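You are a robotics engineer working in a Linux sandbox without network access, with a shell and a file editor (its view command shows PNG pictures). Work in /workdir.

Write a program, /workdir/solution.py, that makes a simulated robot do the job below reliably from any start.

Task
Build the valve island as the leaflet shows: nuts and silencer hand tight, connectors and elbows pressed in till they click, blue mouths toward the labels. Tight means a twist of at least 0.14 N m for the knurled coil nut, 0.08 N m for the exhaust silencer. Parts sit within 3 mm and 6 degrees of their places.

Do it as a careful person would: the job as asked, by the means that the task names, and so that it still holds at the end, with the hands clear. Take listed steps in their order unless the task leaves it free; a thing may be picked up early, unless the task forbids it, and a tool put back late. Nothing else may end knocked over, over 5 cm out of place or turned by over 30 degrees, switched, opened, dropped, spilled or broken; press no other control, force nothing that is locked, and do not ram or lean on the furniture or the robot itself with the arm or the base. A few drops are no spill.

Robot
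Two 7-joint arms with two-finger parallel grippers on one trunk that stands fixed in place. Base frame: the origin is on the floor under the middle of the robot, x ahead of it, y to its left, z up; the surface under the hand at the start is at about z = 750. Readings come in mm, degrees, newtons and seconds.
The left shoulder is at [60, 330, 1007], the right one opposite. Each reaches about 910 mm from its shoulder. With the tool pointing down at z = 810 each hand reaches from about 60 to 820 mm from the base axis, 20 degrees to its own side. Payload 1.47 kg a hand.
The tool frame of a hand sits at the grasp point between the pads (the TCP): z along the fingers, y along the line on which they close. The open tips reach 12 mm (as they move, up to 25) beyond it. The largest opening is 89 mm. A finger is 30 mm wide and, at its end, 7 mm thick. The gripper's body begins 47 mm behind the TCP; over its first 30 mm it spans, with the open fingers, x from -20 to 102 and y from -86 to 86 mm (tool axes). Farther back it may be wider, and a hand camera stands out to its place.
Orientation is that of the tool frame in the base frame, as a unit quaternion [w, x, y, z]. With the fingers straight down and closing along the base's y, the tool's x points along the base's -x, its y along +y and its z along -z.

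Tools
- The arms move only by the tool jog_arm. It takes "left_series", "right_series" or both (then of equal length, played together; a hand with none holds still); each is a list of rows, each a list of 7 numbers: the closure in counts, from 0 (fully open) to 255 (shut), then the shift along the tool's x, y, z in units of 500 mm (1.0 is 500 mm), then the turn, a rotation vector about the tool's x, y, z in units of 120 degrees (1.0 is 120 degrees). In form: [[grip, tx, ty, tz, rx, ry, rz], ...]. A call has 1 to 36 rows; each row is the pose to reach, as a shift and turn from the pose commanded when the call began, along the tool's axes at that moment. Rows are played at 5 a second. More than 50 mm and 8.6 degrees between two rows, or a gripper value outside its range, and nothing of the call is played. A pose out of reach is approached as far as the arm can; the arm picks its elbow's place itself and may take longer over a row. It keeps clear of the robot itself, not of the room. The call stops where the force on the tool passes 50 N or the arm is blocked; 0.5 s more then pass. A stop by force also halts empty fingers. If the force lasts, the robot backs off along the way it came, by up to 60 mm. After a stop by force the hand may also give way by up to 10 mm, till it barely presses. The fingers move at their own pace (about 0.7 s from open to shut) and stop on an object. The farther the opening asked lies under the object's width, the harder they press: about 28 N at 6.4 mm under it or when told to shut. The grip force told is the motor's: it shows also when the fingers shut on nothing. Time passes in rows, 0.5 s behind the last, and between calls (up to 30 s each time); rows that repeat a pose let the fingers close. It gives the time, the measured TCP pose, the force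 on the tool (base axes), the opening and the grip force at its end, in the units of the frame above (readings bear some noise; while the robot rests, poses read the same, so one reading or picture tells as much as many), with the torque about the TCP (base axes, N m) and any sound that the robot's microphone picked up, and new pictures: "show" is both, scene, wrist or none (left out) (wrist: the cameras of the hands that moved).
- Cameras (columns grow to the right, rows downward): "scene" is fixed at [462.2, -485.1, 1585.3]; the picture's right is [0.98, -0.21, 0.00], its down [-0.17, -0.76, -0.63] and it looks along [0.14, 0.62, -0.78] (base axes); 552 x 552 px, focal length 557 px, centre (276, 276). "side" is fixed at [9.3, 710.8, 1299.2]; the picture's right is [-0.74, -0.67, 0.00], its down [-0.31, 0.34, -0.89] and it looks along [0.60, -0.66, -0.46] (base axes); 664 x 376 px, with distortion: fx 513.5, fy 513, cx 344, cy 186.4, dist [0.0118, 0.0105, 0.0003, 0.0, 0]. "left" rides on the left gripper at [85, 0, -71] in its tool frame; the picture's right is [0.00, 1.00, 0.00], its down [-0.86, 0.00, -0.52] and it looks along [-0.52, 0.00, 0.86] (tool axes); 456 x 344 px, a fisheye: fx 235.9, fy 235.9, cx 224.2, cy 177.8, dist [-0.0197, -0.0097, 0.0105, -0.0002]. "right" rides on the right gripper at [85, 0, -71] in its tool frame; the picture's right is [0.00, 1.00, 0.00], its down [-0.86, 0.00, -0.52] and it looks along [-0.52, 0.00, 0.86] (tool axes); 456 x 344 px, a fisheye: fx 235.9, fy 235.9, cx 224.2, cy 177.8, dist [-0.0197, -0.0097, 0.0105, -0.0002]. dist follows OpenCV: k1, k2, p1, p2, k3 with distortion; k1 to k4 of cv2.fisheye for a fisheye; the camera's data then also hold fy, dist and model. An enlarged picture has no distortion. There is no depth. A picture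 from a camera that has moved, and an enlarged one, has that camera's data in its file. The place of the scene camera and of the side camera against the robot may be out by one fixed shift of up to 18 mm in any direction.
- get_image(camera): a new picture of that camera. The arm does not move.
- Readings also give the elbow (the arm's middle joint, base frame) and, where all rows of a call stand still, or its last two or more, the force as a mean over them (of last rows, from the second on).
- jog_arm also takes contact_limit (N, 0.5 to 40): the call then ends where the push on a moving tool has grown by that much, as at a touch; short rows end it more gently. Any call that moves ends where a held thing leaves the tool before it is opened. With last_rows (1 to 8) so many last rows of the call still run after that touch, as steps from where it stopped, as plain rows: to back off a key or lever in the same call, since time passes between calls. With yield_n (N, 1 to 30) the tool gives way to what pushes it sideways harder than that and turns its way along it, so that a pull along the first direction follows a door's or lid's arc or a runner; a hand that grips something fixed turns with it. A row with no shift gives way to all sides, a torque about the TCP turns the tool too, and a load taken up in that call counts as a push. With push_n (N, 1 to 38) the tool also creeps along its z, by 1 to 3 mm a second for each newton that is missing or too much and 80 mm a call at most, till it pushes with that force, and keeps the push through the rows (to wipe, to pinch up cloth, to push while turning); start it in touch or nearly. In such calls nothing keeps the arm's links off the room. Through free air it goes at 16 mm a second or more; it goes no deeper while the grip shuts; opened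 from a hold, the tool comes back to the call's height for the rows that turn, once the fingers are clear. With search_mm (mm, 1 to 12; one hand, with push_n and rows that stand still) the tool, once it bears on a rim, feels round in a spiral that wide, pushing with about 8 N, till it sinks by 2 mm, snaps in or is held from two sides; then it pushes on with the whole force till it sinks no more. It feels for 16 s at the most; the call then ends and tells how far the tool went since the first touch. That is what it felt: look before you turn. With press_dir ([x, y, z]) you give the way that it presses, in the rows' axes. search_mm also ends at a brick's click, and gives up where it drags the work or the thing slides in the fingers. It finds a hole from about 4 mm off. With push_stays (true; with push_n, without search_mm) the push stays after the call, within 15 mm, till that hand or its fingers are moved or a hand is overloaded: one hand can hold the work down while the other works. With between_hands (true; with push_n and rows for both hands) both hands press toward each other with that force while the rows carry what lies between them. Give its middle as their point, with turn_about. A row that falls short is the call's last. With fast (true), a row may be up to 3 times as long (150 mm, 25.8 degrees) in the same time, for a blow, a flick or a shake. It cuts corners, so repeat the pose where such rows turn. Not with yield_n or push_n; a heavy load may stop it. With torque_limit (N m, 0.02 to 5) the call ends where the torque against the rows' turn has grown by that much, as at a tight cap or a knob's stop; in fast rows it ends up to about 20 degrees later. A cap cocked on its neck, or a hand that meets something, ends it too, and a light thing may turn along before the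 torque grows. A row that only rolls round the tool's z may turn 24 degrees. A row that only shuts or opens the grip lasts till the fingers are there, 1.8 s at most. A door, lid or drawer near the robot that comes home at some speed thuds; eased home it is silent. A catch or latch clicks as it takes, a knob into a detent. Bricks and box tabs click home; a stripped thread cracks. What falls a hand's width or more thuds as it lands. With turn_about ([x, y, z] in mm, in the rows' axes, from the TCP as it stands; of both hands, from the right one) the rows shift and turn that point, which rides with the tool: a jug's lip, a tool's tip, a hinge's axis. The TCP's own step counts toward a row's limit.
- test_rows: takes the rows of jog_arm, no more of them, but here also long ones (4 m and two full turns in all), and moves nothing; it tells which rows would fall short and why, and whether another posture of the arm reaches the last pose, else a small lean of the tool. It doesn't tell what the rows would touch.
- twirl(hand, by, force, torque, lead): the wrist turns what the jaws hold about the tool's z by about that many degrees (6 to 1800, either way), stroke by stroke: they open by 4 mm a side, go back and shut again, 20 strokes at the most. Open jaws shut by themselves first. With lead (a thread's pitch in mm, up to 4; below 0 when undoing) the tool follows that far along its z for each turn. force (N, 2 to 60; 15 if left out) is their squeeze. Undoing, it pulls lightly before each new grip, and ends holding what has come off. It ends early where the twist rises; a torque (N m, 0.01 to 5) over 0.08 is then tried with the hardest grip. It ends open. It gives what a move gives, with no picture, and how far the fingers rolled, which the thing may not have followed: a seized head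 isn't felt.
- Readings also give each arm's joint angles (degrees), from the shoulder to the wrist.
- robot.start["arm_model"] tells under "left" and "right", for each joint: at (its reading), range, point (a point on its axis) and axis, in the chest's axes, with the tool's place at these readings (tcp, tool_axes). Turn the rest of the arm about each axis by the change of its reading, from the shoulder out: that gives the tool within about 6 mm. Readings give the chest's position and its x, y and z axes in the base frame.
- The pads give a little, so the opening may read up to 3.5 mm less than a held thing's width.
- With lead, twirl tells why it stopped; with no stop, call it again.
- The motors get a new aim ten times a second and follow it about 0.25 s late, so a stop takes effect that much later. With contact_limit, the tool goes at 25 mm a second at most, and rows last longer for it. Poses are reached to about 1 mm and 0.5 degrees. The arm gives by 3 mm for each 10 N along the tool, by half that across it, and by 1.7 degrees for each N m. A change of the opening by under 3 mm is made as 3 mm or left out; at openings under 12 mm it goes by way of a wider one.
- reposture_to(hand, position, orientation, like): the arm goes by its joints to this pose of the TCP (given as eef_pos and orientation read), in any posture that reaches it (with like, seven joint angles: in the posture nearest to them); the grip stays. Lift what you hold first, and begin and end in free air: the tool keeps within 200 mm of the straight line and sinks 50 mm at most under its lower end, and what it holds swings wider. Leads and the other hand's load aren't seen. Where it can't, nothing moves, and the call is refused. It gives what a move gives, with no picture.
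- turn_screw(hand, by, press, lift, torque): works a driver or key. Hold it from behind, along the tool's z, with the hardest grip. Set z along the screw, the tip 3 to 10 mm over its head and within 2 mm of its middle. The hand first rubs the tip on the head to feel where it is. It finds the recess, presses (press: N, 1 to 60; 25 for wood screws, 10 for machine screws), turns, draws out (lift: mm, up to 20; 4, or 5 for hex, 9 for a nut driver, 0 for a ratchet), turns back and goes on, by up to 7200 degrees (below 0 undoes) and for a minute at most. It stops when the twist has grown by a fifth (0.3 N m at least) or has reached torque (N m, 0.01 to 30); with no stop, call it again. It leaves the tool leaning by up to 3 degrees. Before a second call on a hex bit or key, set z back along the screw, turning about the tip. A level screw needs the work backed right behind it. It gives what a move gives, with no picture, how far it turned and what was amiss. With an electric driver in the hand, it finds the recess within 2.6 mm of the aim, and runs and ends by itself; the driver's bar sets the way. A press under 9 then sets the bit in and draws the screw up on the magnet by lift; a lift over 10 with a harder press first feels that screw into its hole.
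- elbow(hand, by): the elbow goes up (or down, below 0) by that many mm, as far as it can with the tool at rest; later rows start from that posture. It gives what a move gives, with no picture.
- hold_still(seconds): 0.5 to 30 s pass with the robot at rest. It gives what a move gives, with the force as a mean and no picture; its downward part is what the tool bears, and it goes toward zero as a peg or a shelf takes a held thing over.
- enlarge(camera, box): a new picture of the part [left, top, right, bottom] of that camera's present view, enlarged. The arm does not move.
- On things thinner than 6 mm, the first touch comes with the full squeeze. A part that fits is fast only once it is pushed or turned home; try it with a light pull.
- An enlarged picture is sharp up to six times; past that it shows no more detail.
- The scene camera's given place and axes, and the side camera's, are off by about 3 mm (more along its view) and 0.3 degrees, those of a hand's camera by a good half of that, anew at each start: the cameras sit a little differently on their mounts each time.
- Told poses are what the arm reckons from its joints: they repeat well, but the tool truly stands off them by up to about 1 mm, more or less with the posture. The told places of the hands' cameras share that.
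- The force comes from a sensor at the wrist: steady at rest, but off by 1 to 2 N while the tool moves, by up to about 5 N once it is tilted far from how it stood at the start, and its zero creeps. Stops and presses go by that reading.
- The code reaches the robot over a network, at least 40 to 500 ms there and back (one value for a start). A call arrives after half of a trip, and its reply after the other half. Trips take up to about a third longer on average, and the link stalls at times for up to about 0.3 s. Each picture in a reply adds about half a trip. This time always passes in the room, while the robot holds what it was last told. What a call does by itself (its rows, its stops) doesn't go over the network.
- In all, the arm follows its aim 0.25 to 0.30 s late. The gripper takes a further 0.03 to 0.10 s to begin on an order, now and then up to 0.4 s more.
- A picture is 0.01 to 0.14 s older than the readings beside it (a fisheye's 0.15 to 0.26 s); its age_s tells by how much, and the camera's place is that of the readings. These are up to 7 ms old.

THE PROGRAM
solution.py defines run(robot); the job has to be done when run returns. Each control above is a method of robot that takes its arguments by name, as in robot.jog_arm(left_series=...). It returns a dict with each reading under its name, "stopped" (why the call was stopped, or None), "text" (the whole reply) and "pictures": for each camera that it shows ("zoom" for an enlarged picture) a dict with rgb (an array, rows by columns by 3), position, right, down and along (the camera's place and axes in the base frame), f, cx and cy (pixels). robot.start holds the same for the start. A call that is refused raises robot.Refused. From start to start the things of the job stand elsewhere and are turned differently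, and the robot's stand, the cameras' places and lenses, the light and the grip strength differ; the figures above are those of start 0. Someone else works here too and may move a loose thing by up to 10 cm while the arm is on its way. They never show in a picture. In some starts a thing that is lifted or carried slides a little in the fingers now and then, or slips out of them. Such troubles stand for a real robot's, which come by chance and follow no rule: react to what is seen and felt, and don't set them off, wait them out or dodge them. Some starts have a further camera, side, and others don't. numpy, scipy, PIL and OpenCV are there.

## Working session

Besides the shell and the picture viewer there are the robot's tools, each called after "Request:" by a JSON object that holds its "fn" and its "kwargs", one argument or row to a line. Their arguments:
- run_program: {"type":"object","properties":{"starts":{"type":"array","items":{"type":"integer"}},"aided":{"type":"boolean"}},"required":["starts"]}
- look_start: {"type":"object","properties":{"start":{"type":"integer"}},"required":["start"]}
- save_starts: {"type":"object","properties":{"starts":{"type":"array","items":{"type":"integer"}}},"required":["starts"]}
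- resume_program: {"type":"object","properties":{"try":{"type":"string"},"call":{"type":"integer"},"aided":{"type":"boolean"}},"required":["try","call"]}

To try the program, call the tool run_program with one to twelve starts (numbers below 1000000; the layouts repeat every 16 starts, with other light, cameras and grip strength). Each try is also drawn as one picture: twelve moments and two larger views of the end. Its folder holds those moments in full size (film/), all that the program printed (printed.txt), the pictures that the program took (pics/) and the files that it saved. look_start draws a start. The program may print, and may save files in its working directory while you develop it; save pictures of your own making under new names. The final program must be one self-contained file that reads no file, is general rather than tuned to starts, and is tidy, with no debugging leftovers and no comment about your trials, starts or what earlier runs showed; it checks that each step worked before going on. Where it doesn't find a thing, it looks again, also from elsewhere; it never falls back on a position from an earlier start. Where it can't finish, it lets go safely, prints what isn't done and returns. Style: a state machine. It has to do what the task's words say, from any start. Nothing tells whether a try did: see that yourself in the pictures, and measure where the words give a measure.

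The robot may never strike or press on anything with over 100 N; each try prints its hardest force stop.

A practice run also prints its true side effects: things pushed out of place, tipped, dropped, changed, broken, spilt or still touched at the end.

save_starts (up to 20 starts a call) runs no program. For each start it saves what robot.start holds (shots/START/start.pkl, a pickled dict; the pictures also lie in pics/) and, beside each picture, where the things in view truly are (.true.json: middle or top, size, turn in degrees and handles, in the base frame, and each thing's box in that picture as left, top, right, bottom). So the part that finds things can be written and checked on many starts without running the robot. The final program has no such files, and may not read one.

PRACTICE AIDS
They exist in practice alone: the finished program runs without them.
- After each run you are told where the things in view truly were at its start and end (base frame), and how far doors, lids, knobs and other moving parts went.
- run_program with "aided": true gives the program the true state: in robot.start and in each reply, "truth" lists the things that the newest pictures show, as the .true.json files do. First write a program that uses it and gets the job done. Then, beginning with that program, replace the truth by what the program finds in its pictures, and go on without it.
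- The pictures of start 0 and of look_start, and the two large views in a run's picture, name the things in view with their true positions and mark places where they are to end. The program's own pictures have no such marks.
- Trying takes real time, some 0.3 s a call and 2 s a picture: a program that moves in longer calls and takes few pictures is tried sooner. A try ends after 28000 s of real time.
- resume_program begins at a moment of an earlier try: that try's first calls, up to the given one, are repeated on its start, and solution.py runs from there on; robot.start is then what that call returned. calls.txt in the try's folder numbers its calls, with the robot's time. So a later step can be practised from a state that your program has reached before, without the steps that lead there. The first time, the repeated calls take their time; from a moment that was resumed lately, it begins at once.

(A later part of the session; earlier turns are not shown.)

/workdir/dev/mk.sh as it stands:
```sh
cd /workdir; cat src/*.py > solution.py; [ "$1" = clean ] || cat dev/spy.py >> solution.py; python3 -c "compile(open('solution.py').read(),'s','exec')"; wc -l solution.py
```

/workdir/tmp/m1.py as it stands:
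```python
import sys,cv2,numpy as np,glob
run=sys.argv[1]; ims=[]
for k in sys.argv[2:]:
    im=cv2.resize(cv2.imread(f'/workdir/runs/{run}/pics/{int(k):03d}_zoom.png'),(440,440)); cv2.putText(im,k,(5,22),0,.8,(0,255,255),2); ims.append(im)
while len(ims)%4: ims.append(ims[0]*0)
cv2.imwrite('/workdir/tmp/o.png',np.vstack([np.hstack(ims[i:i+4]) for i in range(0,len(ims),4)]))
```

Request:
{"fn": "run_program", "kwargs": {
  "starts": [97,110,136,167],
  "aided": true
}}

```text
start 97: the program ran to its end; ended at 410 s after 253 calls; force stops 0; side effects: none; picture: runs/047_start97/film.png
truly, at the start (base frame, mm): valve coil middle [365.0, 29.0, 765.0], turned -46.0 degrees; valve coil middle [565.0, 200.0, 765.0], turned 102.0 degrees; valve coil middle [453.0, 165.0, 765.0], turned -17.0 degrees; valve coil middle [629.0, 286.0, 765.0], turned 139.0 degrees; knurled coil nut middle [621.0, 144.0, 756.0], turned 4.0 degrees; knurled coil nut middle [690.0, 147.0, 756.0], turned 162.0 degrees; knurled coil nut middle [377.0, 333.0, 756.0], turned -139.0 degrees; knurled coil nut middle [373.0, 186.0, 756.0], turned 1.0 degrees; coil connector middle [308.0, -162.0, 761.0], turned 6.0 degrees; coil connector middle [544.0, -371.0, 761.0], turned -115.0 degrees; coil connector middle [436.0, -217.0, 761.0], turned 41.0 degrees; coil connector middle [290.0, -255.0, 761.0], turned -118.0 degrees; air elbow middle [659.0, -31.0, 757.0], turned 129.0 degrees; air elbow middle [702.0, -129.0, 757.0], turned 105.0 degrees; air elbow middle [621.0, 67.0, 757.0], turned 119.0 degrees; air elbow middle [369.0, -64.0, 757.0], turned -164.0 degrees
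truly, at the end (base frame, mm): valve coil middle [527.0, 62.0, 797.0], turned -90.0 degrees; valve coil middle [565.0, 200.0, 765.0], turned 102.0 degrees; valve coil middle [453.0, 165.0, 765.0], turned -17.0 degrees; valve coil middle [629.0, 286.0, 765.0], turned 139.0 degrees; knurled coil nut middle [512.0, 62.0, 818.0], turned 109.0 degrees; knurled coil nut middle [690.0, 147.0, 756.0], turned 162.0 degrees; knurled coil nut middle [377.0, 333.0, 756.0], turned -139.0 degrees; knurled coil nut middle [373.0, 186.0, 756.0], turned 1.0 degrees; coil connector middle [308.0, -162.0, 761.0], turned 6.0 degrees; coil connector middle [544.0, -371.0, 761.0], turned -115.0 degrees; coil connector middle [436.0, -217.0, 761.0], turned 41.0 degrees; coil connector middle [290.0, -255.0, 761.0], turned -118.0 degrees; air elbow middle [659.0, -31.0, 757.0], turned 129.0 degrees; air elbow middle [702.0, -129.0, 757.0], turned 105.0 degrees; air elbow middle [621.0, 67.0, 757.0], turned 119.0 degrees; air elbow middle [369.0, -64.0, 757.0], turned -164.0 degrees
align: the nut is upside down
Not done: coil not in place, coil not in place, coil not in place, nut not in place, nut not in place, nut not in place, silencer not in place, connector not in place, connector not in place, connector not in place, connector not in place, elbow not in place, elbow not in place, elbow not in place, elbow not in place

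start 110: the program ran to its end; ended at 494 s after 260 calls; force stops 0; side effects: none; picture: runs/047_start110/film.png
truly, at the start (base frame, mm): valve coil middle [621.0, 204.0, 765.0], turned 109.0 degrees; valve coil middle [512.0, 247.0, 765.0], turned 100.0 degrees; valve coil middle [730.0, -8.0, 765.0], turned 161.0 degrees; valve coil middle [478.0, 185.0, 765.0], turned 64.0 degrees; knurled coil nut middle [561.0, 326.0, 756.0], turned 39.0 degrees; knurled coil nut middle [371.0, 146.0, 756.0], turned -38.0 degrees; knurled coil nut middle [675.0, 99.0, 756.0], turned -78.0 degrees; knurled coil nut middle [637.0, 21.0, 756.0], turned 120.0 degrees; coil connector middle [670.0, -65.0, 761.0], turned 142.0 degrees; coil connector middle [541.0, -230.0, 761.0], turned -73.0 degrees; coil connector middle [673.0, -125.0, 761.0], turned 56.0 degrees; coil connector middle [400.0, -53.0, 761.0], turned 106.0 degrees; air elbow middle [724.0, -197.0, 757.0], turned 131.0 degrees; air elbow middle [455.0, -231.0, 757.0], turned -122.0 degrees; air elbow middle [368.0, 39.0, 757.0], turned -141.0 degrees; air elbow middle [585.0, -100.0, 759.0], turned 15.0 degrees
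truly, at the end (base frame, mm): valve coil middle [527.0, 62.0, 797.0], turned -90.0 degrees; valve coil middle [512.0, 247.0, 765.0], turned 100.0 degrees; valve coil middle [730.0, -8.0, 765.0], turned 161.0 degrees; valve coil middle [478.0, 185.0, 765.0], turned 64.0 degrees; knurled coil nut middle [561.0, 326.0, 756.0], turned 39.0 degrees; knurled coil nut middle [371.0, 146.0, 756.0], turned -38.0 degrees; knurled coil nut middle [675.0, 99.0, 756.0], turned -78.0 degrees; knurled coil nut middle [512.0, 62.0, 818.0], turned -162.0 degrees; coil connector middle [670.0, -65.0, 761.0], turned 142.0 degrees; coil connector middle [541.0, -230.0, 761.0], turned -73.0 degrees; coil connector middle [673.0, -125.0, 761.0], turned 56.0 degrees; coil connector middle [400.0, -53.0, 761.0], turned 106.0 degrees; air elbow middle [724.0, -197.0, 757.0], turned 131.0 degrees; air elbow middle [455.0, -231.0, 757.0], turned -122.0 degrees; air elbow middle [368.0, 39.0, 757.0], turned -141.0 degrees; air elbow middle [585.0, -100.0, 759.0], turned 15.0 degrees
align: the nut is upside down
Not done: coil not in place, coil not in place, coil not in place, nut not in place, nut not in place, nut not in place, silencer not in place, connector not in place, connector not in place, connector not in place, connector not in place, elbow not in place, elbow not in place, elbow not in place, elbow not in place

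start 136: the program ran to its end; ended at 566 s after 325 calls; force stops 0; side effects: none; picture: runs/047_start136/film.png
truly, at the start (base frame, mm): valve coil middle [353.0, -30.0, 765.0], turned -76.0 degrees; valve coil middle [494.0, 202.0, 765.0], turned 93.0 degrees; valve coil middle [664.0, 249.0, 765.0], turned -159.0 degrees; valve coil middle [399.0, 269.0, 765.0], turned 136.0 degrees; knurled coil nut middle [431.0, 85.0, 756.0], turned 18.0 degrees; knurled coil nut middle [373.0, -101.0, 756.0], turned 133.0 degrees; knurled coil nut middle [598.0, 94.0, 756.0], turned 126.0 degrees; knurled coil nut middle [367.0, 58.0, 756.0], turned -125.0 degrees; coil connector middle [528.0, -446.0, 761.0], turned -94.0 degrees; coil connector middle [350.0, -209.0, 761.0], turned 53.0 degrees; coil connector middle [673.0, -96.0, 761.0], turned 154.0 degrees; coil connector middle [768.0, -297.0, 761.0], turned 83.0 degrees; air elbow middle [677.0, -271.0, 757.0], turned -95.0 degrees; air elbow middle [666.0, -29.0, 757.0], turned -6.0 degrees; air elbow middle [531.0, -302.0, 757.0], turned 141.0 degrees; air elbow middle [308.0, -378.0, 757.0], turned -57.0 degrees
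truly, at the end (base frame, mm): valve coil middle [527.0, 12.0, 797.0], turned -92.0 degrees; valve coil middle [494.0, 202.0, 765.0], turned 93.0 degrees; valve coil middle [664.0, 249.0, 765.0], turned -159.0 degrees; valve coil middle [399.0, 269.0, 765.0], turned 136.0 degrees; knurled coil nut middle [512.0, 12.0, 818.0], turned 130.0 degrees; knurled coil nut middle [373.0, -101.0, 756.0], turned 133.0 degrees; knurled coil nut middle [598.0, 94.0, 756.0], turned 126.0 degrees; knurled coil nut middle [367.0, 58.0, 756.0], turned -125.0 degrees; coil connector middle [528.0, -446.0, 761.0], turned -94.0 degrees; coil connector middle [350.0, -209.0, 761.0], turned 53.0 degrees; coil connector middle [673.0, -96.0, 761.0], turned 154.0 degrees; coil connector middle [768.0, -297.0, 761.0], turned 83.0 degrees; air elbow middle [677.0, -271.0, 757.0], turned -95.0 degrees; air elbow middle [666.0, -29.0, 757.0], turned -6.0 degrees; air elbow middle [531.0, -302.0, 757.0], turned 141.0 degrees; air elbow middle [308.0, -378.0, 757.0], turned -57.0 degrees
screw: the thread doesn't get tight
Not done: coil not in place, coil not in place, coil not in place, nut not in place, nut not in place, nut not in place, silencer not in place, connector not in place, connector not in place, connector not in place, connector not in place, elbow not in place, elbow not in place, elbow not in place, elbow not in place

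start 167: the program ran to its end; ended at 613 s after 311 calls; force stops 0; side effects: none; picture: runs/047_start167/film.png
truly, at the start (base frame, mm): valve coil middle [470.0, 239.0, 765.0], turned -169.0 degrees; valve coil middle [436.0, 136.0, 765.0], turned -157.0 degrees; valve coil middle [582.0, 234.0, 765.0], turned -169.0 degrees; valve coil middle [633.0, 149.0, 765.0], turned -17.0 degrees; knurled coil nut middle [430.0, -13.0, 756.0], turned 2.0 degrees; knurled coil nut middle [758.0, 55.0, 756.0], turned 5.0 degrees; knurled coil nut middle [535.0, 282.0, 756.0], turned -152.0 degrees; knurled coil nut middle [606.0, 345.0, 756.0], turned 33.0 degrees; coil connector middle [725.0, -272.0, 761.0], turned -129.0 degrees; coil connector middle [451.0, -288.0, 761.0], turned -136.0 degrees; coil connector middle [684.0, -389.0, 761.0], turned 115.0 degrees; coil connector middle [759.0, -219.0, 761.0], turned -80.0 degrees; air elbow middle [757.0, -130.0, 757.0], turned 142.0 degrees; air elbow middle [541.0, -268.0, 757.0], turned -60.0 degrees; air elbow middle [639.0, 79.0, 759.0], turned 8.0 degrees; air elbow middle [421.0, 55.0, 757.0], turned -142.0 degrees
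truly, at the end (base frame, mm): valve coil middle [470.0, 239.0, 765.0], turned -169.0 degrees; valve coil middle [436.0, 136.0, 765.0], turned -157.0 degrees; valve coil middle [582.0, 234.0, 765.0], turned -169.0 degrees; valve coil middle [577.0, 61.0, 797.0], turned -92.0 degrees; knurled coil nut middle [562.0, 62.0, 818.0], turned 156.0 degrees; knurled coil nut middle [758.0, 55.0, 756.0], turned 5.0 degrees; knurled coil nut middle [535.0, 282.0, 756.0], turned -152.0 degrees; knurled coil nut middle [606.0, 345.0, 756.0], turned 33.0 degrees; coil connector middle [725.0, -272.0, 761.0], turned -129.0 degrees; coil connector middle [451.0, -288.0, 761.0], turned -136.0 degrees; coil connector middle [684.0, -389.0, 761.0], turned 115.0 degrees; coil connector middle [759.0, -219.0, 761.0], turned -80.0 degrees; air elbow middle [757.0, -130.0, 757.0], turned 142.0 degrees; air elbow middle [541.0, -268.0, 757.0], turned -60.0 degrees; air elbow middle [639.0, 79.0, 759.0], turned 8.0 degrees; air elbow middle [421.0, 55.0, 757.0], turned -142.0 degrees
screw: the thread doesn't get tight
Not done: coil not in place, coil not in place, coil not in place, nut not in place, nut not in place, nut not in place, silencer not in place, connector not in place, connector not in place, connector not in place, connector not in place, elbow not in place, elbow not in place, elbow not in place, elbow not in place
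```

```bash
cd /workdir; for s in 97 110 136 167; do echo == $s; grep -n "INJECT c\|COLLAR\|SETBACK\|LOGGER" runs/047_start$s/log.txt | cut -c1-100; tail -22 runs/047_start$s/log.txt | grep -i "torque_limit" | cut -c1-220; done; cat dev/twist.py
```

```text
== 97
86:    COLLAR #95 check_flat_nut real False said True {'phase': 0, 'at': None, 'mode': 'hand'} TRUTH
145:    COLLAR #141 check_flat_nut real True said False {'phase': 1, 'at': array([500. , 280. , 756.
161:    COLLAR #149 measure_hold real True said True {'phase': 1, 'at': array([500. , 280. , 756.5])
162:INJECT caught
163:SETBACK align the nut is upside down
230:    COLLAR #196 check_flat_nut real False said False {'phase': 2, 'at': array([500. , 420. , 756
241:    COLLAR #204 measure_hold real False said False {'phase': 2, 'at': array([500. , 420. , 756.5
    #237 jog l t385 r14 [511.2  62.  839.7] F[0.1, 0.5, -0.4] M0.0 w20.7/27.7 J[-11, 27, 46, 113, -25, 50, -147] {'torque_limit': 0.161} 
    #242 jog l t394 r10 [511.6  61.7 840.1] F[1.1, -0.2, -0.6] M-0.07 w20.7/27.8 J[5, 22, 28, 114, -14, 48, -62] {'torque_limit': 0.161} stopped in row 10 (left hand): the torque grew by the amount asked; th
    #248 jog l t403 r3 [511.6  62.1 840.3] F[0.9, -0.3, -0.7] M-0.09 w20.7/27.7 J[32, 19, -1, 114, 0, 46, 113] {'torque_limit': 0.161} stopped in row 2 (left hand): the torque grew by the amount asked; the
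== 110
87:    COLLAR #96 check_flat_nut real False said True {'phase': 0, 'at': None, 'mode': 'hand'} TRUTH
147:    COLLAR #143 check_flat_nut real True said False {'phase': 1, 'at': array([480. , 340. , 756.
151:    COLLAR #147 check_flat_nut real True said False {'phase': 1, 'at': array([480. , 340. , 756.
168:    COLLAR #156 measure_hold real True said True {'phase': 1, 'at': array([480. , 340. , 756.5])
169:INJECT caught
170:SETBACK align the nut is upside down
237:    COLLAR #203 check_flat_nut real False said False {'phase': 2, 'at': array([480. , 460. , 756
248:    COLLAR #211 measure_hold real False said False {'phase': 2, 'at': array([480. , 460. , 756.5
    #244 jog l t466 r18 [511.5  62.3 839.8] F[-2.2, -1.1, 0.2] M-0.01 w20.9/28.1 J[-10, 27, 45, 113, -24, 50, -148] {'torque_limit': 0.161} 
    #249 jog l t477 r12 [512.5  62.4 839.9] F[-0.2, -0.6, 0.3] M-0.03 w20.9/28.1 J[4, 22, 28, 113, -14, 48, -68] {'torque_limit': 0.161} stopped in row 11 (left hand): the torque grew by the amount asked; th
    #255 jog l t487 r3 [512.1  63.9 840.9] F[-0.6, -0.6, -0.2] M-0.12 w20.9/26.9 J[32, 20, -1, 114, 0, 47, 111] {'torque_limit': 0.161} stopped in row 2 (left hand): the torque grew by the amount asked; the
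== 136
86:    COLLAR #95 check_flat_nut real False said True {'phase': 0, 'at': None, 'mode': 'thread'} TRU
145:    COLLAR #141 check_flat_nut real True said False {'phase': 1, 'at': array([420. , 120. , 756.
161:    COLLAR #149 measure_hold real True said False {'phase': 1, 'at': array([420. , 120. , 756.5]
253:INJECT caught
254:SETBACK screw the thread doesn't get tight
298:    COLLAR #263 check_flat_nut real False said False {'phase': 2, 'at': array([420. , 120. , 760
302:    COLLAR #267 check_flat_nut real False said False {'phase': 2, 'at': array([420. , 120. , 760
314:    COLLAR #276 measure_hold real False said False {'phase': 2, 'at': array([420. , 120. , 760.1
    #309 jog l t540 r14 [512.9  12.4 839. ] F[-2.6, 1.7, 0.4] M-0.02 w20.8/28.5 J[-10, 36, 52, 105, -34, 56, -143] {'torque_limit': 0.161} 
    #314 jog l t550 r12 [513.2  12.5 839.4] F[1.5, 0.4, -0.3] M-0.14 w20.8/27.9 J[-1, 31, 41, 106, -25, 53, -94] {'torque_limit': 0.161} stopped in row 11 (left hand): the torque grew by the amount asked; th
    #320 jog l t559 r3 [512.1  11.1 839.4] F[-0.3, 0.1, 0.0] M-0.12 w20.8/28.6 J[34, 24, 2, 107, -1, 49, 107] {'torque_limit': 0.161} stopped in row 2 (left hand): the torque grew by the amount asked; the
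== 167
89:    COLLAR #96 check_flat_nut real False said True {'phase': 0, 'at': None, 'mode': 'thread'} TRU
118:    COLLAR #119 check_flat_nut real True said False {'phase': 1, 'at': array([ 420. , -100. ,  7
123:    COLLAR #124 check_flat_nut real False said False {'phase': 1, 'at': array([ 420. , -100. ,  
140:    COLLAR #133 measure_hold real True said False {'phase': 1, 'at': array([ 420. , -100. ,  760
232:INJECT caught
233:SETBACK screw the thread doesn't get tight
278:    COLLAR #248 check_flat_nut real False said False {'phase': 2, 'at': array([ 420. , -140. ,  
283:    COLLAR #253 check_flat_nut real False said False {'phase': 2, 'at': array([ 420. , -140. ,  
295:    COLLAR #262 measure_hold real False said False {'phase': 2, 'at': array([ 420. , -140. ,  76
    #295 jog l t585 r16 [563.1  60.9 839.5] F[0.8, 2.3, -0.7] M0.0 w20.9/27.5 J[-13, 38, 49, 100, -34, 57, -144] {'torque_limit': 0.161} 
    #300 jog l t595 r13 [562.7  61.  839.1] F[0.5, 0.7, -0.8] M-0.14 w20.9/27.9 J[-5, 34, 40, 101, -26, 54, -94] {'torque_limit': 0.161} stopped in row 11 (left hand): the torque grew by the amount asked; th
    #306 jog l t605 r3 [562.8  60.6 840.3] F[0.7, -1.8, -0.7] M-0.14 w20.9/27.3 J[27, 27, 1, 102, 0, 51, 108] {'torque_limit': 0.161} stopped in row 2 (left hand): the torque grew by the amount asked; the
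import re,sys,glob
for d in sorted(sum((glob.glob(f'/workdir/runs/{r}*') for r in sys.argv[1:]),[])):
    out=[]; cur=None
    for l in open(d+'/log.txt'):
        if l.startswith('screw'): cur=[0,[]]; out.append(cur); prev=None
        elif l[0]!=' ': cur=None
        elif cur and re.match(r'    #\d+ jog',l):
            M=float(re.search(r' M(\S+)',l)[1]); j=int(re.search(r'J\[(.*?)\]',l)[1].split(',')[-1])
            if 'the torque grew' in l: cur[1].append(f"r{re.search(r'row (\d+)',l)[1]}(from {pm:+.2f})")
            elif 'torque_limit' in l: cur[0]+=1
            pm=M
    print(d.split('/')[-1],' | '.join(f"{n} strokes {' '.join(s)}" for n,s in out))
```

```bash
cd /workdir; sh dev/mk.sh clean; awk 'length>124' solution.py | wc -l; grep -n -i "truth\|spy\|inject\|pickle\|open(" solution.py; head -40 solution.py; cp solution.py tmp/solution_048.py; python3 -m pyflakes solution.py 2>&1 | head
```

```text
1963 solution.py
0
"""Builds the valve island: coils, nuts, silencer, connectors and elbows, in the leaflet's order.

Lengths are in mm, angles in degrees, forces in N. A pose is a 4 x 4 matrix.
"""
from dataclasses import dataclass, replace
from functools import cached_property, lru_cache
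from itertools import compress, product

import cv2
import numpy as np
from scipy.spatial import ConvexHull
from scipy.spatial.transform import Rotation

# ------------------------------------------------------------------------------------------ frames

X, Y, Z = np.eye(3)
TABLE = 750.0
RANDOM = np.random.default_rng(0)


def shift(x=0.0, y=0.0, z=0.0):
    frame = np.eye(4)
    frame[:3, 3] = x, y, z
    return frame


def turn(vector):
    frame = np.eye(4)
    frame[:3, :3] = cv2.Rodrigues(np.radians(np.asarray(vector, float)))[0]
    return frame


def frame_of(x, y, z, origin=(0, 0, 0)):
    frame = shift(*origin)
    frame[:3, :3] = Rotation.from_matrix(np.c_[x, y, z]).as_matrix()
    return frame


def turn_vector(frame):
    return Rotation.from_matrix(frame[..., :3, :3]).as_rotvec(degrees=True)
python3.13: No module named pyflakes
```

Request:
{"fn": "run_program", "kwargs": {
  "starts": [176,180,183,185]
}}

```text
start 176: the program ran to its end; ended at 1595 s after 886 calls; force stops 0; side effects: none; picture: runs/048_start176/film.png
truly, at the start (base frame, mm): valve coil middle [671.0, 461.0, 765.0], turned 94.0 degrees; valve coil middle [722.0, 268.0, 765.0], turned -139.0 degrees; valve coil middle [426.0, 273.0, 765.0], turned 159.0 degrees; valve coil middle [732.0, 150.0, 765.0], turned 128.0 degrees; knurled coil nut middle [708.0, 362.0, 756.0], turned 56.0 degrees; knurled coil nut middle [506.0, 285.0, 756.0], turned 112.0 degrees; knurled coil nut middle [571.0, 400.0, 756.0], turned -64.0 degrees; knurled coil nut middle [774.0, 356.0, 756.0], turned -43.0 degrees; coil connector middle [459.0, 109.0, 761.0], turned -14.0 degrees; coil connector middle [808.0, -161.0, 761.0], turned -31.0 degrees; coil connector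 middle [588.0, -62.0, 761.0], turned -158.0 degrees; coil connector middle [668.0, -83.0, 761.0], turned -165.0 degrees; air elbow middle [522.0, -215.0, 757.0], turned 4.0 degrees; air elbow middle [803.0, 131.0, 757.0], turned 22.0 degrees; air elbow middle [597.0, -198.0, 757.0], turned 107.0 degrees; air elbow middle [576.0, -127.0, 757.0], turned -45.0 degrees
truly, at the end (base frame, mm): valve coil middle [627.0, 121.0, 797.0], turned -90.0 degrees; valve coil middle [628.0, 212.0, 797.0], turned -90.0 degrees; valve coil middle [627.0, 166.0, 797.0], turned -90.0 degrees; valve coil middle [627.0, 76.0, 797.0], turned -90.0 degrees; knurled coil nut middle [612.0, 167.0, 818.0], turned 44.0 degrees; knurled coil nut middle [612.0, 212.0, 818.0], turned 139.0 degrees; knurled coil nut middle [612.0, 122.0, 818.0], turned -92.0 degrees; knurled coil nut middle [612.0, 77.0, 818.0], turned -45.0 degrees; coil connector middle [643.0, 121.0, 808.0], turned -90.0 degrees; coil connector middle [643.0, 76.0, 808.0], turned 89.0 degrees; coil connector middle [644.0, 212.0, 808.0], turned 90.0 degrees; coil connector middle [643.0, 166.0, 808.0], turned 89.0 degrees; air elbow middle [573.0, 77.0, 789.0], turned -91.0 degrees; air elbow middle [573.0, 212.0, 789.0], turned -90.0 degrees; air elbow middle [573.0, 122.0, 789.0], turned -90.0 degrees; air elbow middle [573.0, 167.0, 789.0], turned -90.0 degrees
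The valve island is built.

start 180: the program ran to its end; ended at 1691 s after 968 calls; force stops 0; side effects: none; picture: runs/048_start180/film.png
truly, at the start (base frame, mm): valve coil middle [339.0, 291.0, 765.0], turned -178.0 degrees; valve coil middle [480.0, 317.0, 765.0], turned 54.0 degrees; valve coil middle [599.0, 399.0, 765.0], turned 120.0 degrees; valve coil middle [391.0, 439.0, 765.0], turned 157.0 degrees; knurled coil nut middle [625.0, 188.0, 756.0], turned -97.0 degrees; knurled coil nut middle [688.0, -96.0, 756.0], turned -154.0 degrees; knurled coil nut middle [584.0, -75.0, 756.0], turned 74.0 degrees; knurled coil nut middle [646.0, 136.0, 756.0], turned -134.0 degrees; coil connector middle [460.0, -151.0, 761.0], turned 81.0 degrees; coil connector middle [703.0, 28.0, 761.0], turned 69.0 degrees; coil connector middle [408.0, 162.0, 761.0], turned 24.0 degrees; coil connector middle [359.0, 79.0, 761.0], turned 134.0 degrees; air elbow middle [701.0, -187.0, 757.0], turned -110.0 degrees; air elbow middle [616.0, 300.0, 757.0], turned -33.0 degrees; air elbow middle [555.0, -277.0, 757.0], turned 109.0 degrees; air elbow middle [413.0, -92.0, 757.0], turned 88.0 degrees
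truly, at the end (base frame, mm): valve coil middle [527.0, 26.0, 797.0], turned -90.0 degrees; valve coil middle [527.0, 162.0, 797.0], turned -90.0 degrees; valve coil middle [527.0, 117.0, 797.0], turned -90.0 degrees; valve coil middle [527.0, 72.0, 797.0], turned -90.0 degrees; knurled coil nut middle [512.0, 117.0, 818.0], turned -129.0 degrees; knurled coil nut middle [512.0, 72.0, 818.0], turned -31.0 degrees; knurled coil nut middle [512.0, 27.0, 818.0], turned 106.0 degrees; knurled coil nut middle [512.0, 162.0, 818.0], turned -106.0 degrees; coil connector middle [543.0, 26.0, 807.0], turned -90.0 degrees; coil connector middle [543.0, 72.0, 807.0], turned -90.0 degrees; coil connector middle [543.0, 117.0, 807.0], turned -90.0 degrees; coil connector middle [543.0, 162.0, 808.0], turned 90.0 degrees; air elbow middle [472.0, 72.0, 789.0], turned -90.0 degrees; air elbow middle [472.0, 117.0, 789.0], turned -90.0 degrees; air elbow middle [472.0, 27.0, 789.0], turned -90.0 degrees; air elbow middle [472.0, 162.0, 789.0], turned -90.0 degrees
align: the part isn't held as it should be
The valve island is built.

start 183: the program ran to its end; ended at 3112 s after 1457 calls; force stops 0; side effects: none; picture: runs/048_start183/film.png
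truly, at the start (base frame, mm): valve coil middle [470.0, 239.0, 765.0], turned -169.0 degrees; valve coil middle [436.0, 136.0, 765.0], turned -157.0 degrees; valve coil middle [582.0, 233.0, 765.0], turned -169.0 degrees; valve coil middle [633.0, 149.0, 765.0], turned -17.0 degrees; knurled coil nut middle [430.0, -14.0, 756.0], turned 2.0 degrees; knurled coil nut middle [758.0, 54.0, 756.0], turned 5.0 degrees; knurled coil nut middle [535.0, 281.0, 756.0], turned -152.0 degrees; knurled coil nut middle [606.0, 345.0, 756.0], turned 33.0 degrees; coil connector middle [725.0, -272.0, 761.0], turned -129.0 degrees; coil connector middle [451.0, -289.0, 761.0], turned -136.0 degrees; coil connector middle [684.0, -389.0, 761.0], turned 115.0 degrees; coil connector middle [759.0, -219.0, 761.0], turned -80.0 degrees; air elbow middle [757.0, -130.0, 757.0], turned 142.0 degrees; air elbow middle [541.0, -268.0, 757.0], turned -60.0 degrees; air elbow middle [639.0, 79.0, 759.0], turned 8.0 degrees; air elbow middle [421.0, 55.0, 757.0], turned -142.0 degrees
truly, at the end (base frame, mm): valve coil middle [577.0, -73.0, 797.0], turned -90.0 degrees; valve coil middle [577.0, 17.0, 797.0], turned -90.0 degrees; valve coil middle [577.0, -28.0, 797.0], turned -90.0 degrees; valve coil middle [577.0, 62.0, 797.0], turned -91.0 degrees; knurled coil nut middle [562.0, -28.0, 818.0], turned -78.0 degrees; knurled coil nut middle [562.0, -73.0, 818.0], turned -49.0 degrees; knurled coil nut middle [562.0, 62.0, 818.0], turned -133.0 degrees; knurled coil nut middle [562.0, 17.0, 818.0], turned -5.0 degrees; coil connector middle [593.0, -73.0, 807.0], turned 90.0 degrees; coil connector middle [593.0, 18.0, 808.0], turned -90.0 degrees; coil connector middle [593.0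, 62.0, 808.0], turned -91.0 degrees; coil connector middle [593.0, -28.0, 807.0], turned 90.0 degrees; air elbow middle [522.0, 62.0, 789.0], turned -90.0 degrees; air elbow middle [522.0, 17.0, 789.0], turned -90.0 degrees; air elbow middle [679.0, -127.0, 776.0], turned -170.0 degrees; air elbow middle [522.0, -28.0, 789.0], turned -90.0 degrees
carry: stopped (left hand): the held thing left the tool; the commanded pose is now the measured one
carry: stopped (right hand): the held thing left the tool; the commanded pose is now the measured one
grasp: the part didn't come free
Not done: elbow not in place

start 185: the program ran to its end; ended at 1974 s after 1047 calls; force stops 0; side effects: none; picture: runs/048_start185/film.png
truly, at the start (base frame, mm): valve coil middle [478.0, 214.0, 765.0], turned 164.0 degrees; valve coil middle [684.0, 69.0, 765.0], turned 60.0 degrees; valve coil middle [690.0, -7.0, 765.0], turned 93.0 degrees; valve coil middle [612.0, 305.0, 765.0], turned -46.0 degrees; knurled coil nut middle [558.0, -294.0, 756.0], turned -31.0 degrees; knurled coil nut middle [428.0, -239.0, 756.0], turned -142.0 degrees; knurled coil nut middle [738.0, -56.0, 756.0], turned 115.0 degrees; knurled coil nut middle [677.0, 153.0, 756.0], turned 41.0 degrees; coil connector middle [621.0, -265.0, 761.0], turned -23.0 degrees; coil connector middle [424.0, -5.0, 761.0], turned 11.0 degrees; coil connector middle [478.0, -289.0, 761.0], turned 1.0 degrees; coil connector middle [561.0, -450.0, 761.0], turned 97.0 degrees; air elbow middle [478.0, -153.0, 760.0], turned -148.0 degrees; air elbow middle [359.0, -259.0, 757.0], turned 50.0 degrees; air elbow middle [750.0, -341.0, 757.0], turned -139.0 degrees; air elbow middle [611.0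, -342.0, 757.0], turned -156.0 degrees
truly, at the end (base frame, mm): valve coil middle [577.0, -33.0, 797.0], turned -91.0 degrees; valve coil middle [577.0, 12.0, 797.0], turned -90.0 degrees; valve coil middle [577.0, -123.0, 797.0], turned -90.0 degrees; valve coil middle [577.0, -78.0, 797.0], turned -89.0 degrees; knurled coil nut middle [562.0, 12.0, 818.0], turned 116.0 degrees; knurled coil nut middle [562.0, -78.0, 818.0], turned -134.0 degrees; knurled coil nut middle [562.0, -123.0, 818.0], turned -174.0 degrees; knurled coil nut middle [562.0, -33.0, 818.0], turned 36.0 degrees; coil connector middle [593.0, 12.0, 807.0], turned 90.0 degrees; coil connector middle [593.0, -123.0, 808.0], turned 89.0 degrees; coil connector middle [593.0, -34.0, 807.0], turned 88.0 degrees; coil connector middle [593.0, -77.0, 808.0], turned -89.0 degrees; air elbow middle [522.0, -78.0, 789.0], turned -90.0 degrees; air elbow middle [522.0, -123.0, 789.0], turned -90.0 degrees; air elbow middle [523.0, 12.0, 789.0], turned -90.0 degrees; air elbow middle [523.0, -33.0, 789.0], turned -90.0 degrees
align: the part has slid in the fingers
carry: stopped (right hand): the held thing left the tool; the commanded pose is now the measured one
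The valve island is built.
```

```bash
cd /workdir; d=runs/048_start183; ls $d; wc -l $d/calls.txt; tail -5 $d/calls.txt | cut -c1-300; grep -n "left the tool" $d/calls.txt | cut -c1-200; ls $d/pics | grep png | tail -250 | tr '\n' ' '
```

```text
calls.txt
film
film.png
pics
printed.txt
solution.py
1456 runs/048_start183/calls.txt
1452 3100.8 s enlarge
1453 3104.5 s reposture_to
1454 3106.3 s hold_still
1455 3106.8 s enlarge
1456 3111.3 s reposture_to
026_zoom.png 029_zoom.png 033_zoom.png 035_zoom.png 039_zoom.png 042_zoom.png 046_zoom.png 050_zoom.png 054_zoom.png 059_zoom.png 067_zoom.png 071_zoom.png 075_zoom.png 080_zoom.png 085_zoom.png 089_zoom.png 092_zoom.png 098_zoom.png 1001_zoom.png 1010_zoom.png 1019_zoom.png 1024_zoom.png 1032_zoom.png 1041_zoom.png 1050_zoom.png 1060_zoom.png 1070_zoom.png 1080_zoom.png 1085_zoom.png 1093_zoom.png 109_zoom.png 1101_zoom.png 1110_zoom.png 1120_zoom.png 1131_zoom.png 1133_zoom.png 1136_zoom.png 1138_zoom.png 1141_zoom.png 1143_zoom.png 1148_zoom.png 1150_zoom.png 1153_zoom.png 1155_zoom.png 1158_zoom.png 1160_zoom.png 1164_zoom.png 1167_zoom.png 116_zoom.png 1170_zoom.png 1175_zoom.png 1178_zoom.png 1181_zoom.png 1186_zoom.png 1190_zoom.png 1194_zoom.png 1197_zoom.png 1202_zoom.png 1206_zoom.png 1209_zoom.png 1212_zoom.png 1217_zoom.png 121_zoom.png 1221_zoom.png 1224_zoom.png 1227_zoom.png 1232_zoom.png 1236_zoom.png 1239_zoom.png 1242_zoom.png 1247_zoom.png 1251_zoom.png 1255_zoom.png 1258_zoom.png 1263_zoom.png 1267_zoom.png 1270_zoom.png 1273_zoom.png 1278_zoom.png 1282_zoom.png 1285_zoom.png 1288_zoom.png 1293_zoom.png 1297_zoom.png 1300_zoom.png 1303_zoom.png 1308_zoom.png 130_zoom.png 1312_zoom.png 1315_zoom.png 1319_zoom.png 1324_zoom.png 1328_zoom.png 1331_zoom.png 1334_zoom.png 1339_zoom.png 1343_zoom.png 1346_zoom.png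 1349_zoom.png 1354_zoom.png 1358_zoom.png 1361_zoom.png 1364_zoom.png 1369_zoom.png 1373_zoom.png 1376_zoom.png 1379_zoom.png 137_zoom.png 1385_zoom.png 1389_zoom.png 1392_zoom.png 1395_zoom.png 1400_zoom.png 1404_zoom.png 1407_zoom.png 1410_zoom.png 1415_zoom.png 1419_zoom.png 1422_zoom.png 1425_zoom.png 142_zoom.png 1430_zoom.png 1434_zoom.png 1437_zoom.png 1440_zoom.png 1445_zoom.png 1449_zoom.png 1452_zoom.png 1455_zoom.png 1461_zoom.png 1465_zoom.png 1468_zoom.png 1471_zoom.png 1476_zoom.png 1480_zoom.png 1483_zoom.png 1486_zoom.png 1491_zoom.png 1495_zoom.png 1498_zoom.png 1501_zoom.png 1506_zoom.png 1510_zoom.png 1513_zoom.png 1516_zoom.png 1521_zoom.png 1525_zoom.png 1528_zoom.png 152_zoom.png 1532_zoom.png 159_zoom.png 163_zoom.png 173_zoom.png 180_zoom.png 185_zoom.png 198_zoom.png 200_zoom.png 204_zoom.png 206_zoom.png 209_zoom.png 211_zoom.png 215_zoom.png 218_zoom.png 221_zoom.png 223_zoom.png 226_zoom.png 228_zoom.png 233_zoom.png 236_zoom.png 239_zoom.png 244_zoom.png 247_zoom.png 250_zoom.png 256_zoom.png 264_zoom.png 316_zoom.png 320_zoom.png 330_zoom.png 381_zoom.png 385_zoom.png 389_zoom.png 398_zoom.png 407_zoom.png 416_zoom.png 426_zoom.png 435_zoom.png 486_zoom.png 490_zoom.png 500_zoom.png 508_zoom.png 517_zoom.png 567_zoom.png 571_zoom.png 584_zoom.png 594_zoom.png 603_zoom.png 642_zoom.png 646_zoom.png 651_zoom.png 660_zoom.png 669_zoom.png 681_zoom.png 683_zoom.png 687_zoom.png 689_zoom.png 692_zoom.png 694_zoom.png 699_zoom.png 701_zoom.png 704_zoom.png 706_zoom.png 709_zoom.png 711_zoom.png 715_zoom.png 718_zoom.png 721_zoom.png 727_zoom.png 730_zoom.png 733_zoom.png 737_zoom.png 746_zoom.png 756_zoom.png 766_zoom.png 774_zoom.png 779_zoom.png 787_zoom.png 795_zoom.png 805_zoom.png 813_zoom.png 817_zoom.png 825_zoom.png 834_zoom.png 844_zoom.png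 855_zoom.png 864_zoom.png 872_zoom.png 876_zoom.png 884_zoom.png 894_zoom.png 903_zoom.png 914_zoom.png 923_zoom.png 931_zoom.png 936_zoom.png 945_zoom.png 956_zoom.png 966_zoom.png 976_zoom.png 982_zoom.png 991_zoom.png 
```

View /workdir/runs/048_start183/film.png

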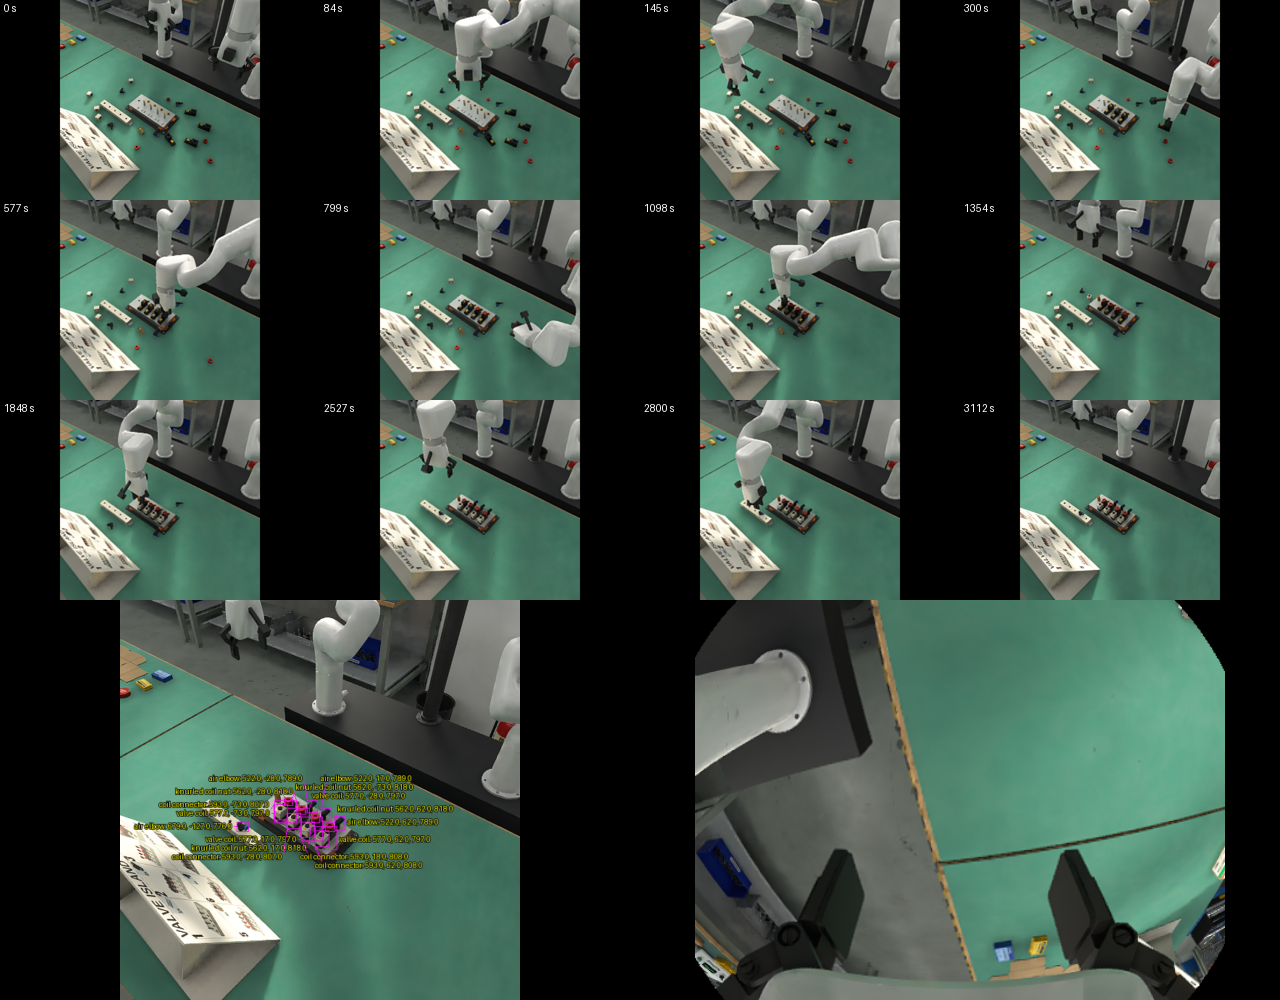

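```bash
cd /workdir; python3 tmp/m1.py 048_start183 1101 1110 1120 1175 1178 1181 1186 1190 1194 1197 1202 1206; sed -n 1040,1160p runs/048_start183/calls.txt | awk '{printf "%s:%s:%s ", $1,$2,substr($4,1,4)}'; cat runs/048_start183/pics/1186_zoom.json; echo; cat runs/048_start183/pics/1202_zoom.json
```

```text
1040:2236.0:enla 1041:2237.8:jog_ 1042:2241.1:jog_ 1043:2245.8:jog_ 1044:2247.5:jog_ 1045:2249.8:jog_ 1046:2253.1:repo 1047:2254.5:jog_ 1048:2257.7:repo 1049:2259.4:hold 1050:2260.1:enla 1051:2262.4:jog_ 1052:2265.4:jog_ 1053:2267.3:jog_ 1054:2269.2:jog_ 1055:2270.9:jog_ 1056:2275.0:jog_ 1057:2278.2:repo 1058:2280.0:jog_ 1059:2281.9:hold 1060:2282.3:enla 1061:2284.6:hold 1062:2285.3:enla 1063:2287.5:repo 1064:2289.3:hold 1065:2289.8:enla 1066:2291.9:hold 1067:2292.4:enla 1068:2294.5:repo 1069:2296.3:hold 1070:2296.8:enla 1071:2299.0:hold 1072:2299.6:enla 1073:2302.1:repo 1074:2305.6:repo 1075:2307.5:jog_ 1076:2309.3:hold 1077:2309.8:enla 1078:2311.9:hold 1079:2312.5:enla 1080:2314.6:repo 1081:2316.3:hold 1082:2316.9:enla 1083:2319.0:hold 1084:2319.4:enla 1085:2321.5:repo 1086:2323.4:hold 1087:2323.9:enla 1088:2326.1:hold 1089:2326.7:enla 1090:2331.9:jog_ 1091:2334.8:repo 1092:2336.7:hold 1093:2337.2:enla 1094:2340.7:repo 1095:2342.6:hold 1096:2343.1:enla 1097:2346.7:repo 1098:2348.6:hold 1099:2349.1:enla 1100:2354.3:repo 1101:2355.8:jog_ 1102:2359.7:repo 1103:2361.5:hold 1104:2362.0:enla 1105:2365.6:repo 1106:2367.4:hold 1107:2367.9:enla 1108:2371.6:repo 1109:2373.4:hold 1110:2373.9:enla 1111:2377.0:jog_ 1112:2380.4:repo 1113:2384.4:repo 1114:2386.3:hold 1115:2386.8:enla 1116:2389.5:jog_ 1117:2392.0:repo 1118:2393.8:hold 1119:2394.3:enla 1120:2398.2:repo 1121:2400.1:hold 1122:2400.6:enla 1123:2405.1:repo 1124:2406.9:hold 1125:2407.5:enla 1126:2411.5:jog_ 1127:2414.8:repo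 1128:2418.1:repo 1129:2419.9:hold 1130:2420.5:enla 1131:2423.1:jog_ 1132:2425.5:repo 1133:2427.3:hold 1134:2427.8:enla 1135:2432.2:repo 1136:2434.1:hold 1137:2434.6:enla 1138:2438.2:repo 1139:2440.2:hold 1140:2440.8:enla 1141:2444.6:jog_ 1142:2447.9:repo 1143:2451.1:repo 1144:2452.9:hold 1145:2453.4:enla 1146:2456.0:jog_ 1147:2457.7:repo 1148:2459.7:hold 1149:2460.3:enla 1150:2463.9:repo 1151:2465.7:hold 1152:2466.2:enla 1153:2469.8:repo 1154:2471.7:hold 1155:2472.3:enla 1156:2476.0:jog_ 1157:2479.2:repo 1158:2482.5:repo 1159:2484.3:hold 1160:2484.9:enla {"position": [695.6, -212.6, 933.1], "right": [-0.983, -0.1835, -0.0011], "down": [-0.158, 0.8439, 0.5126], "along": [-0.0932, 0.504, -0.8587], "f": 594.1, "cx": 228.5, "cy": 246.9, "age_s": 0.217}
{"position": [695.8, -213.1, 932.2], "right": [-0.9831, -0.1833, 0.0027], "down": [-0.1553, 0.8404, 0.5193], "along": [-0.0974, 0.5101, -0.8546], "f": 597.2, "cx": 230.0, "cy": 248.7, "age_s": 0.227}
```

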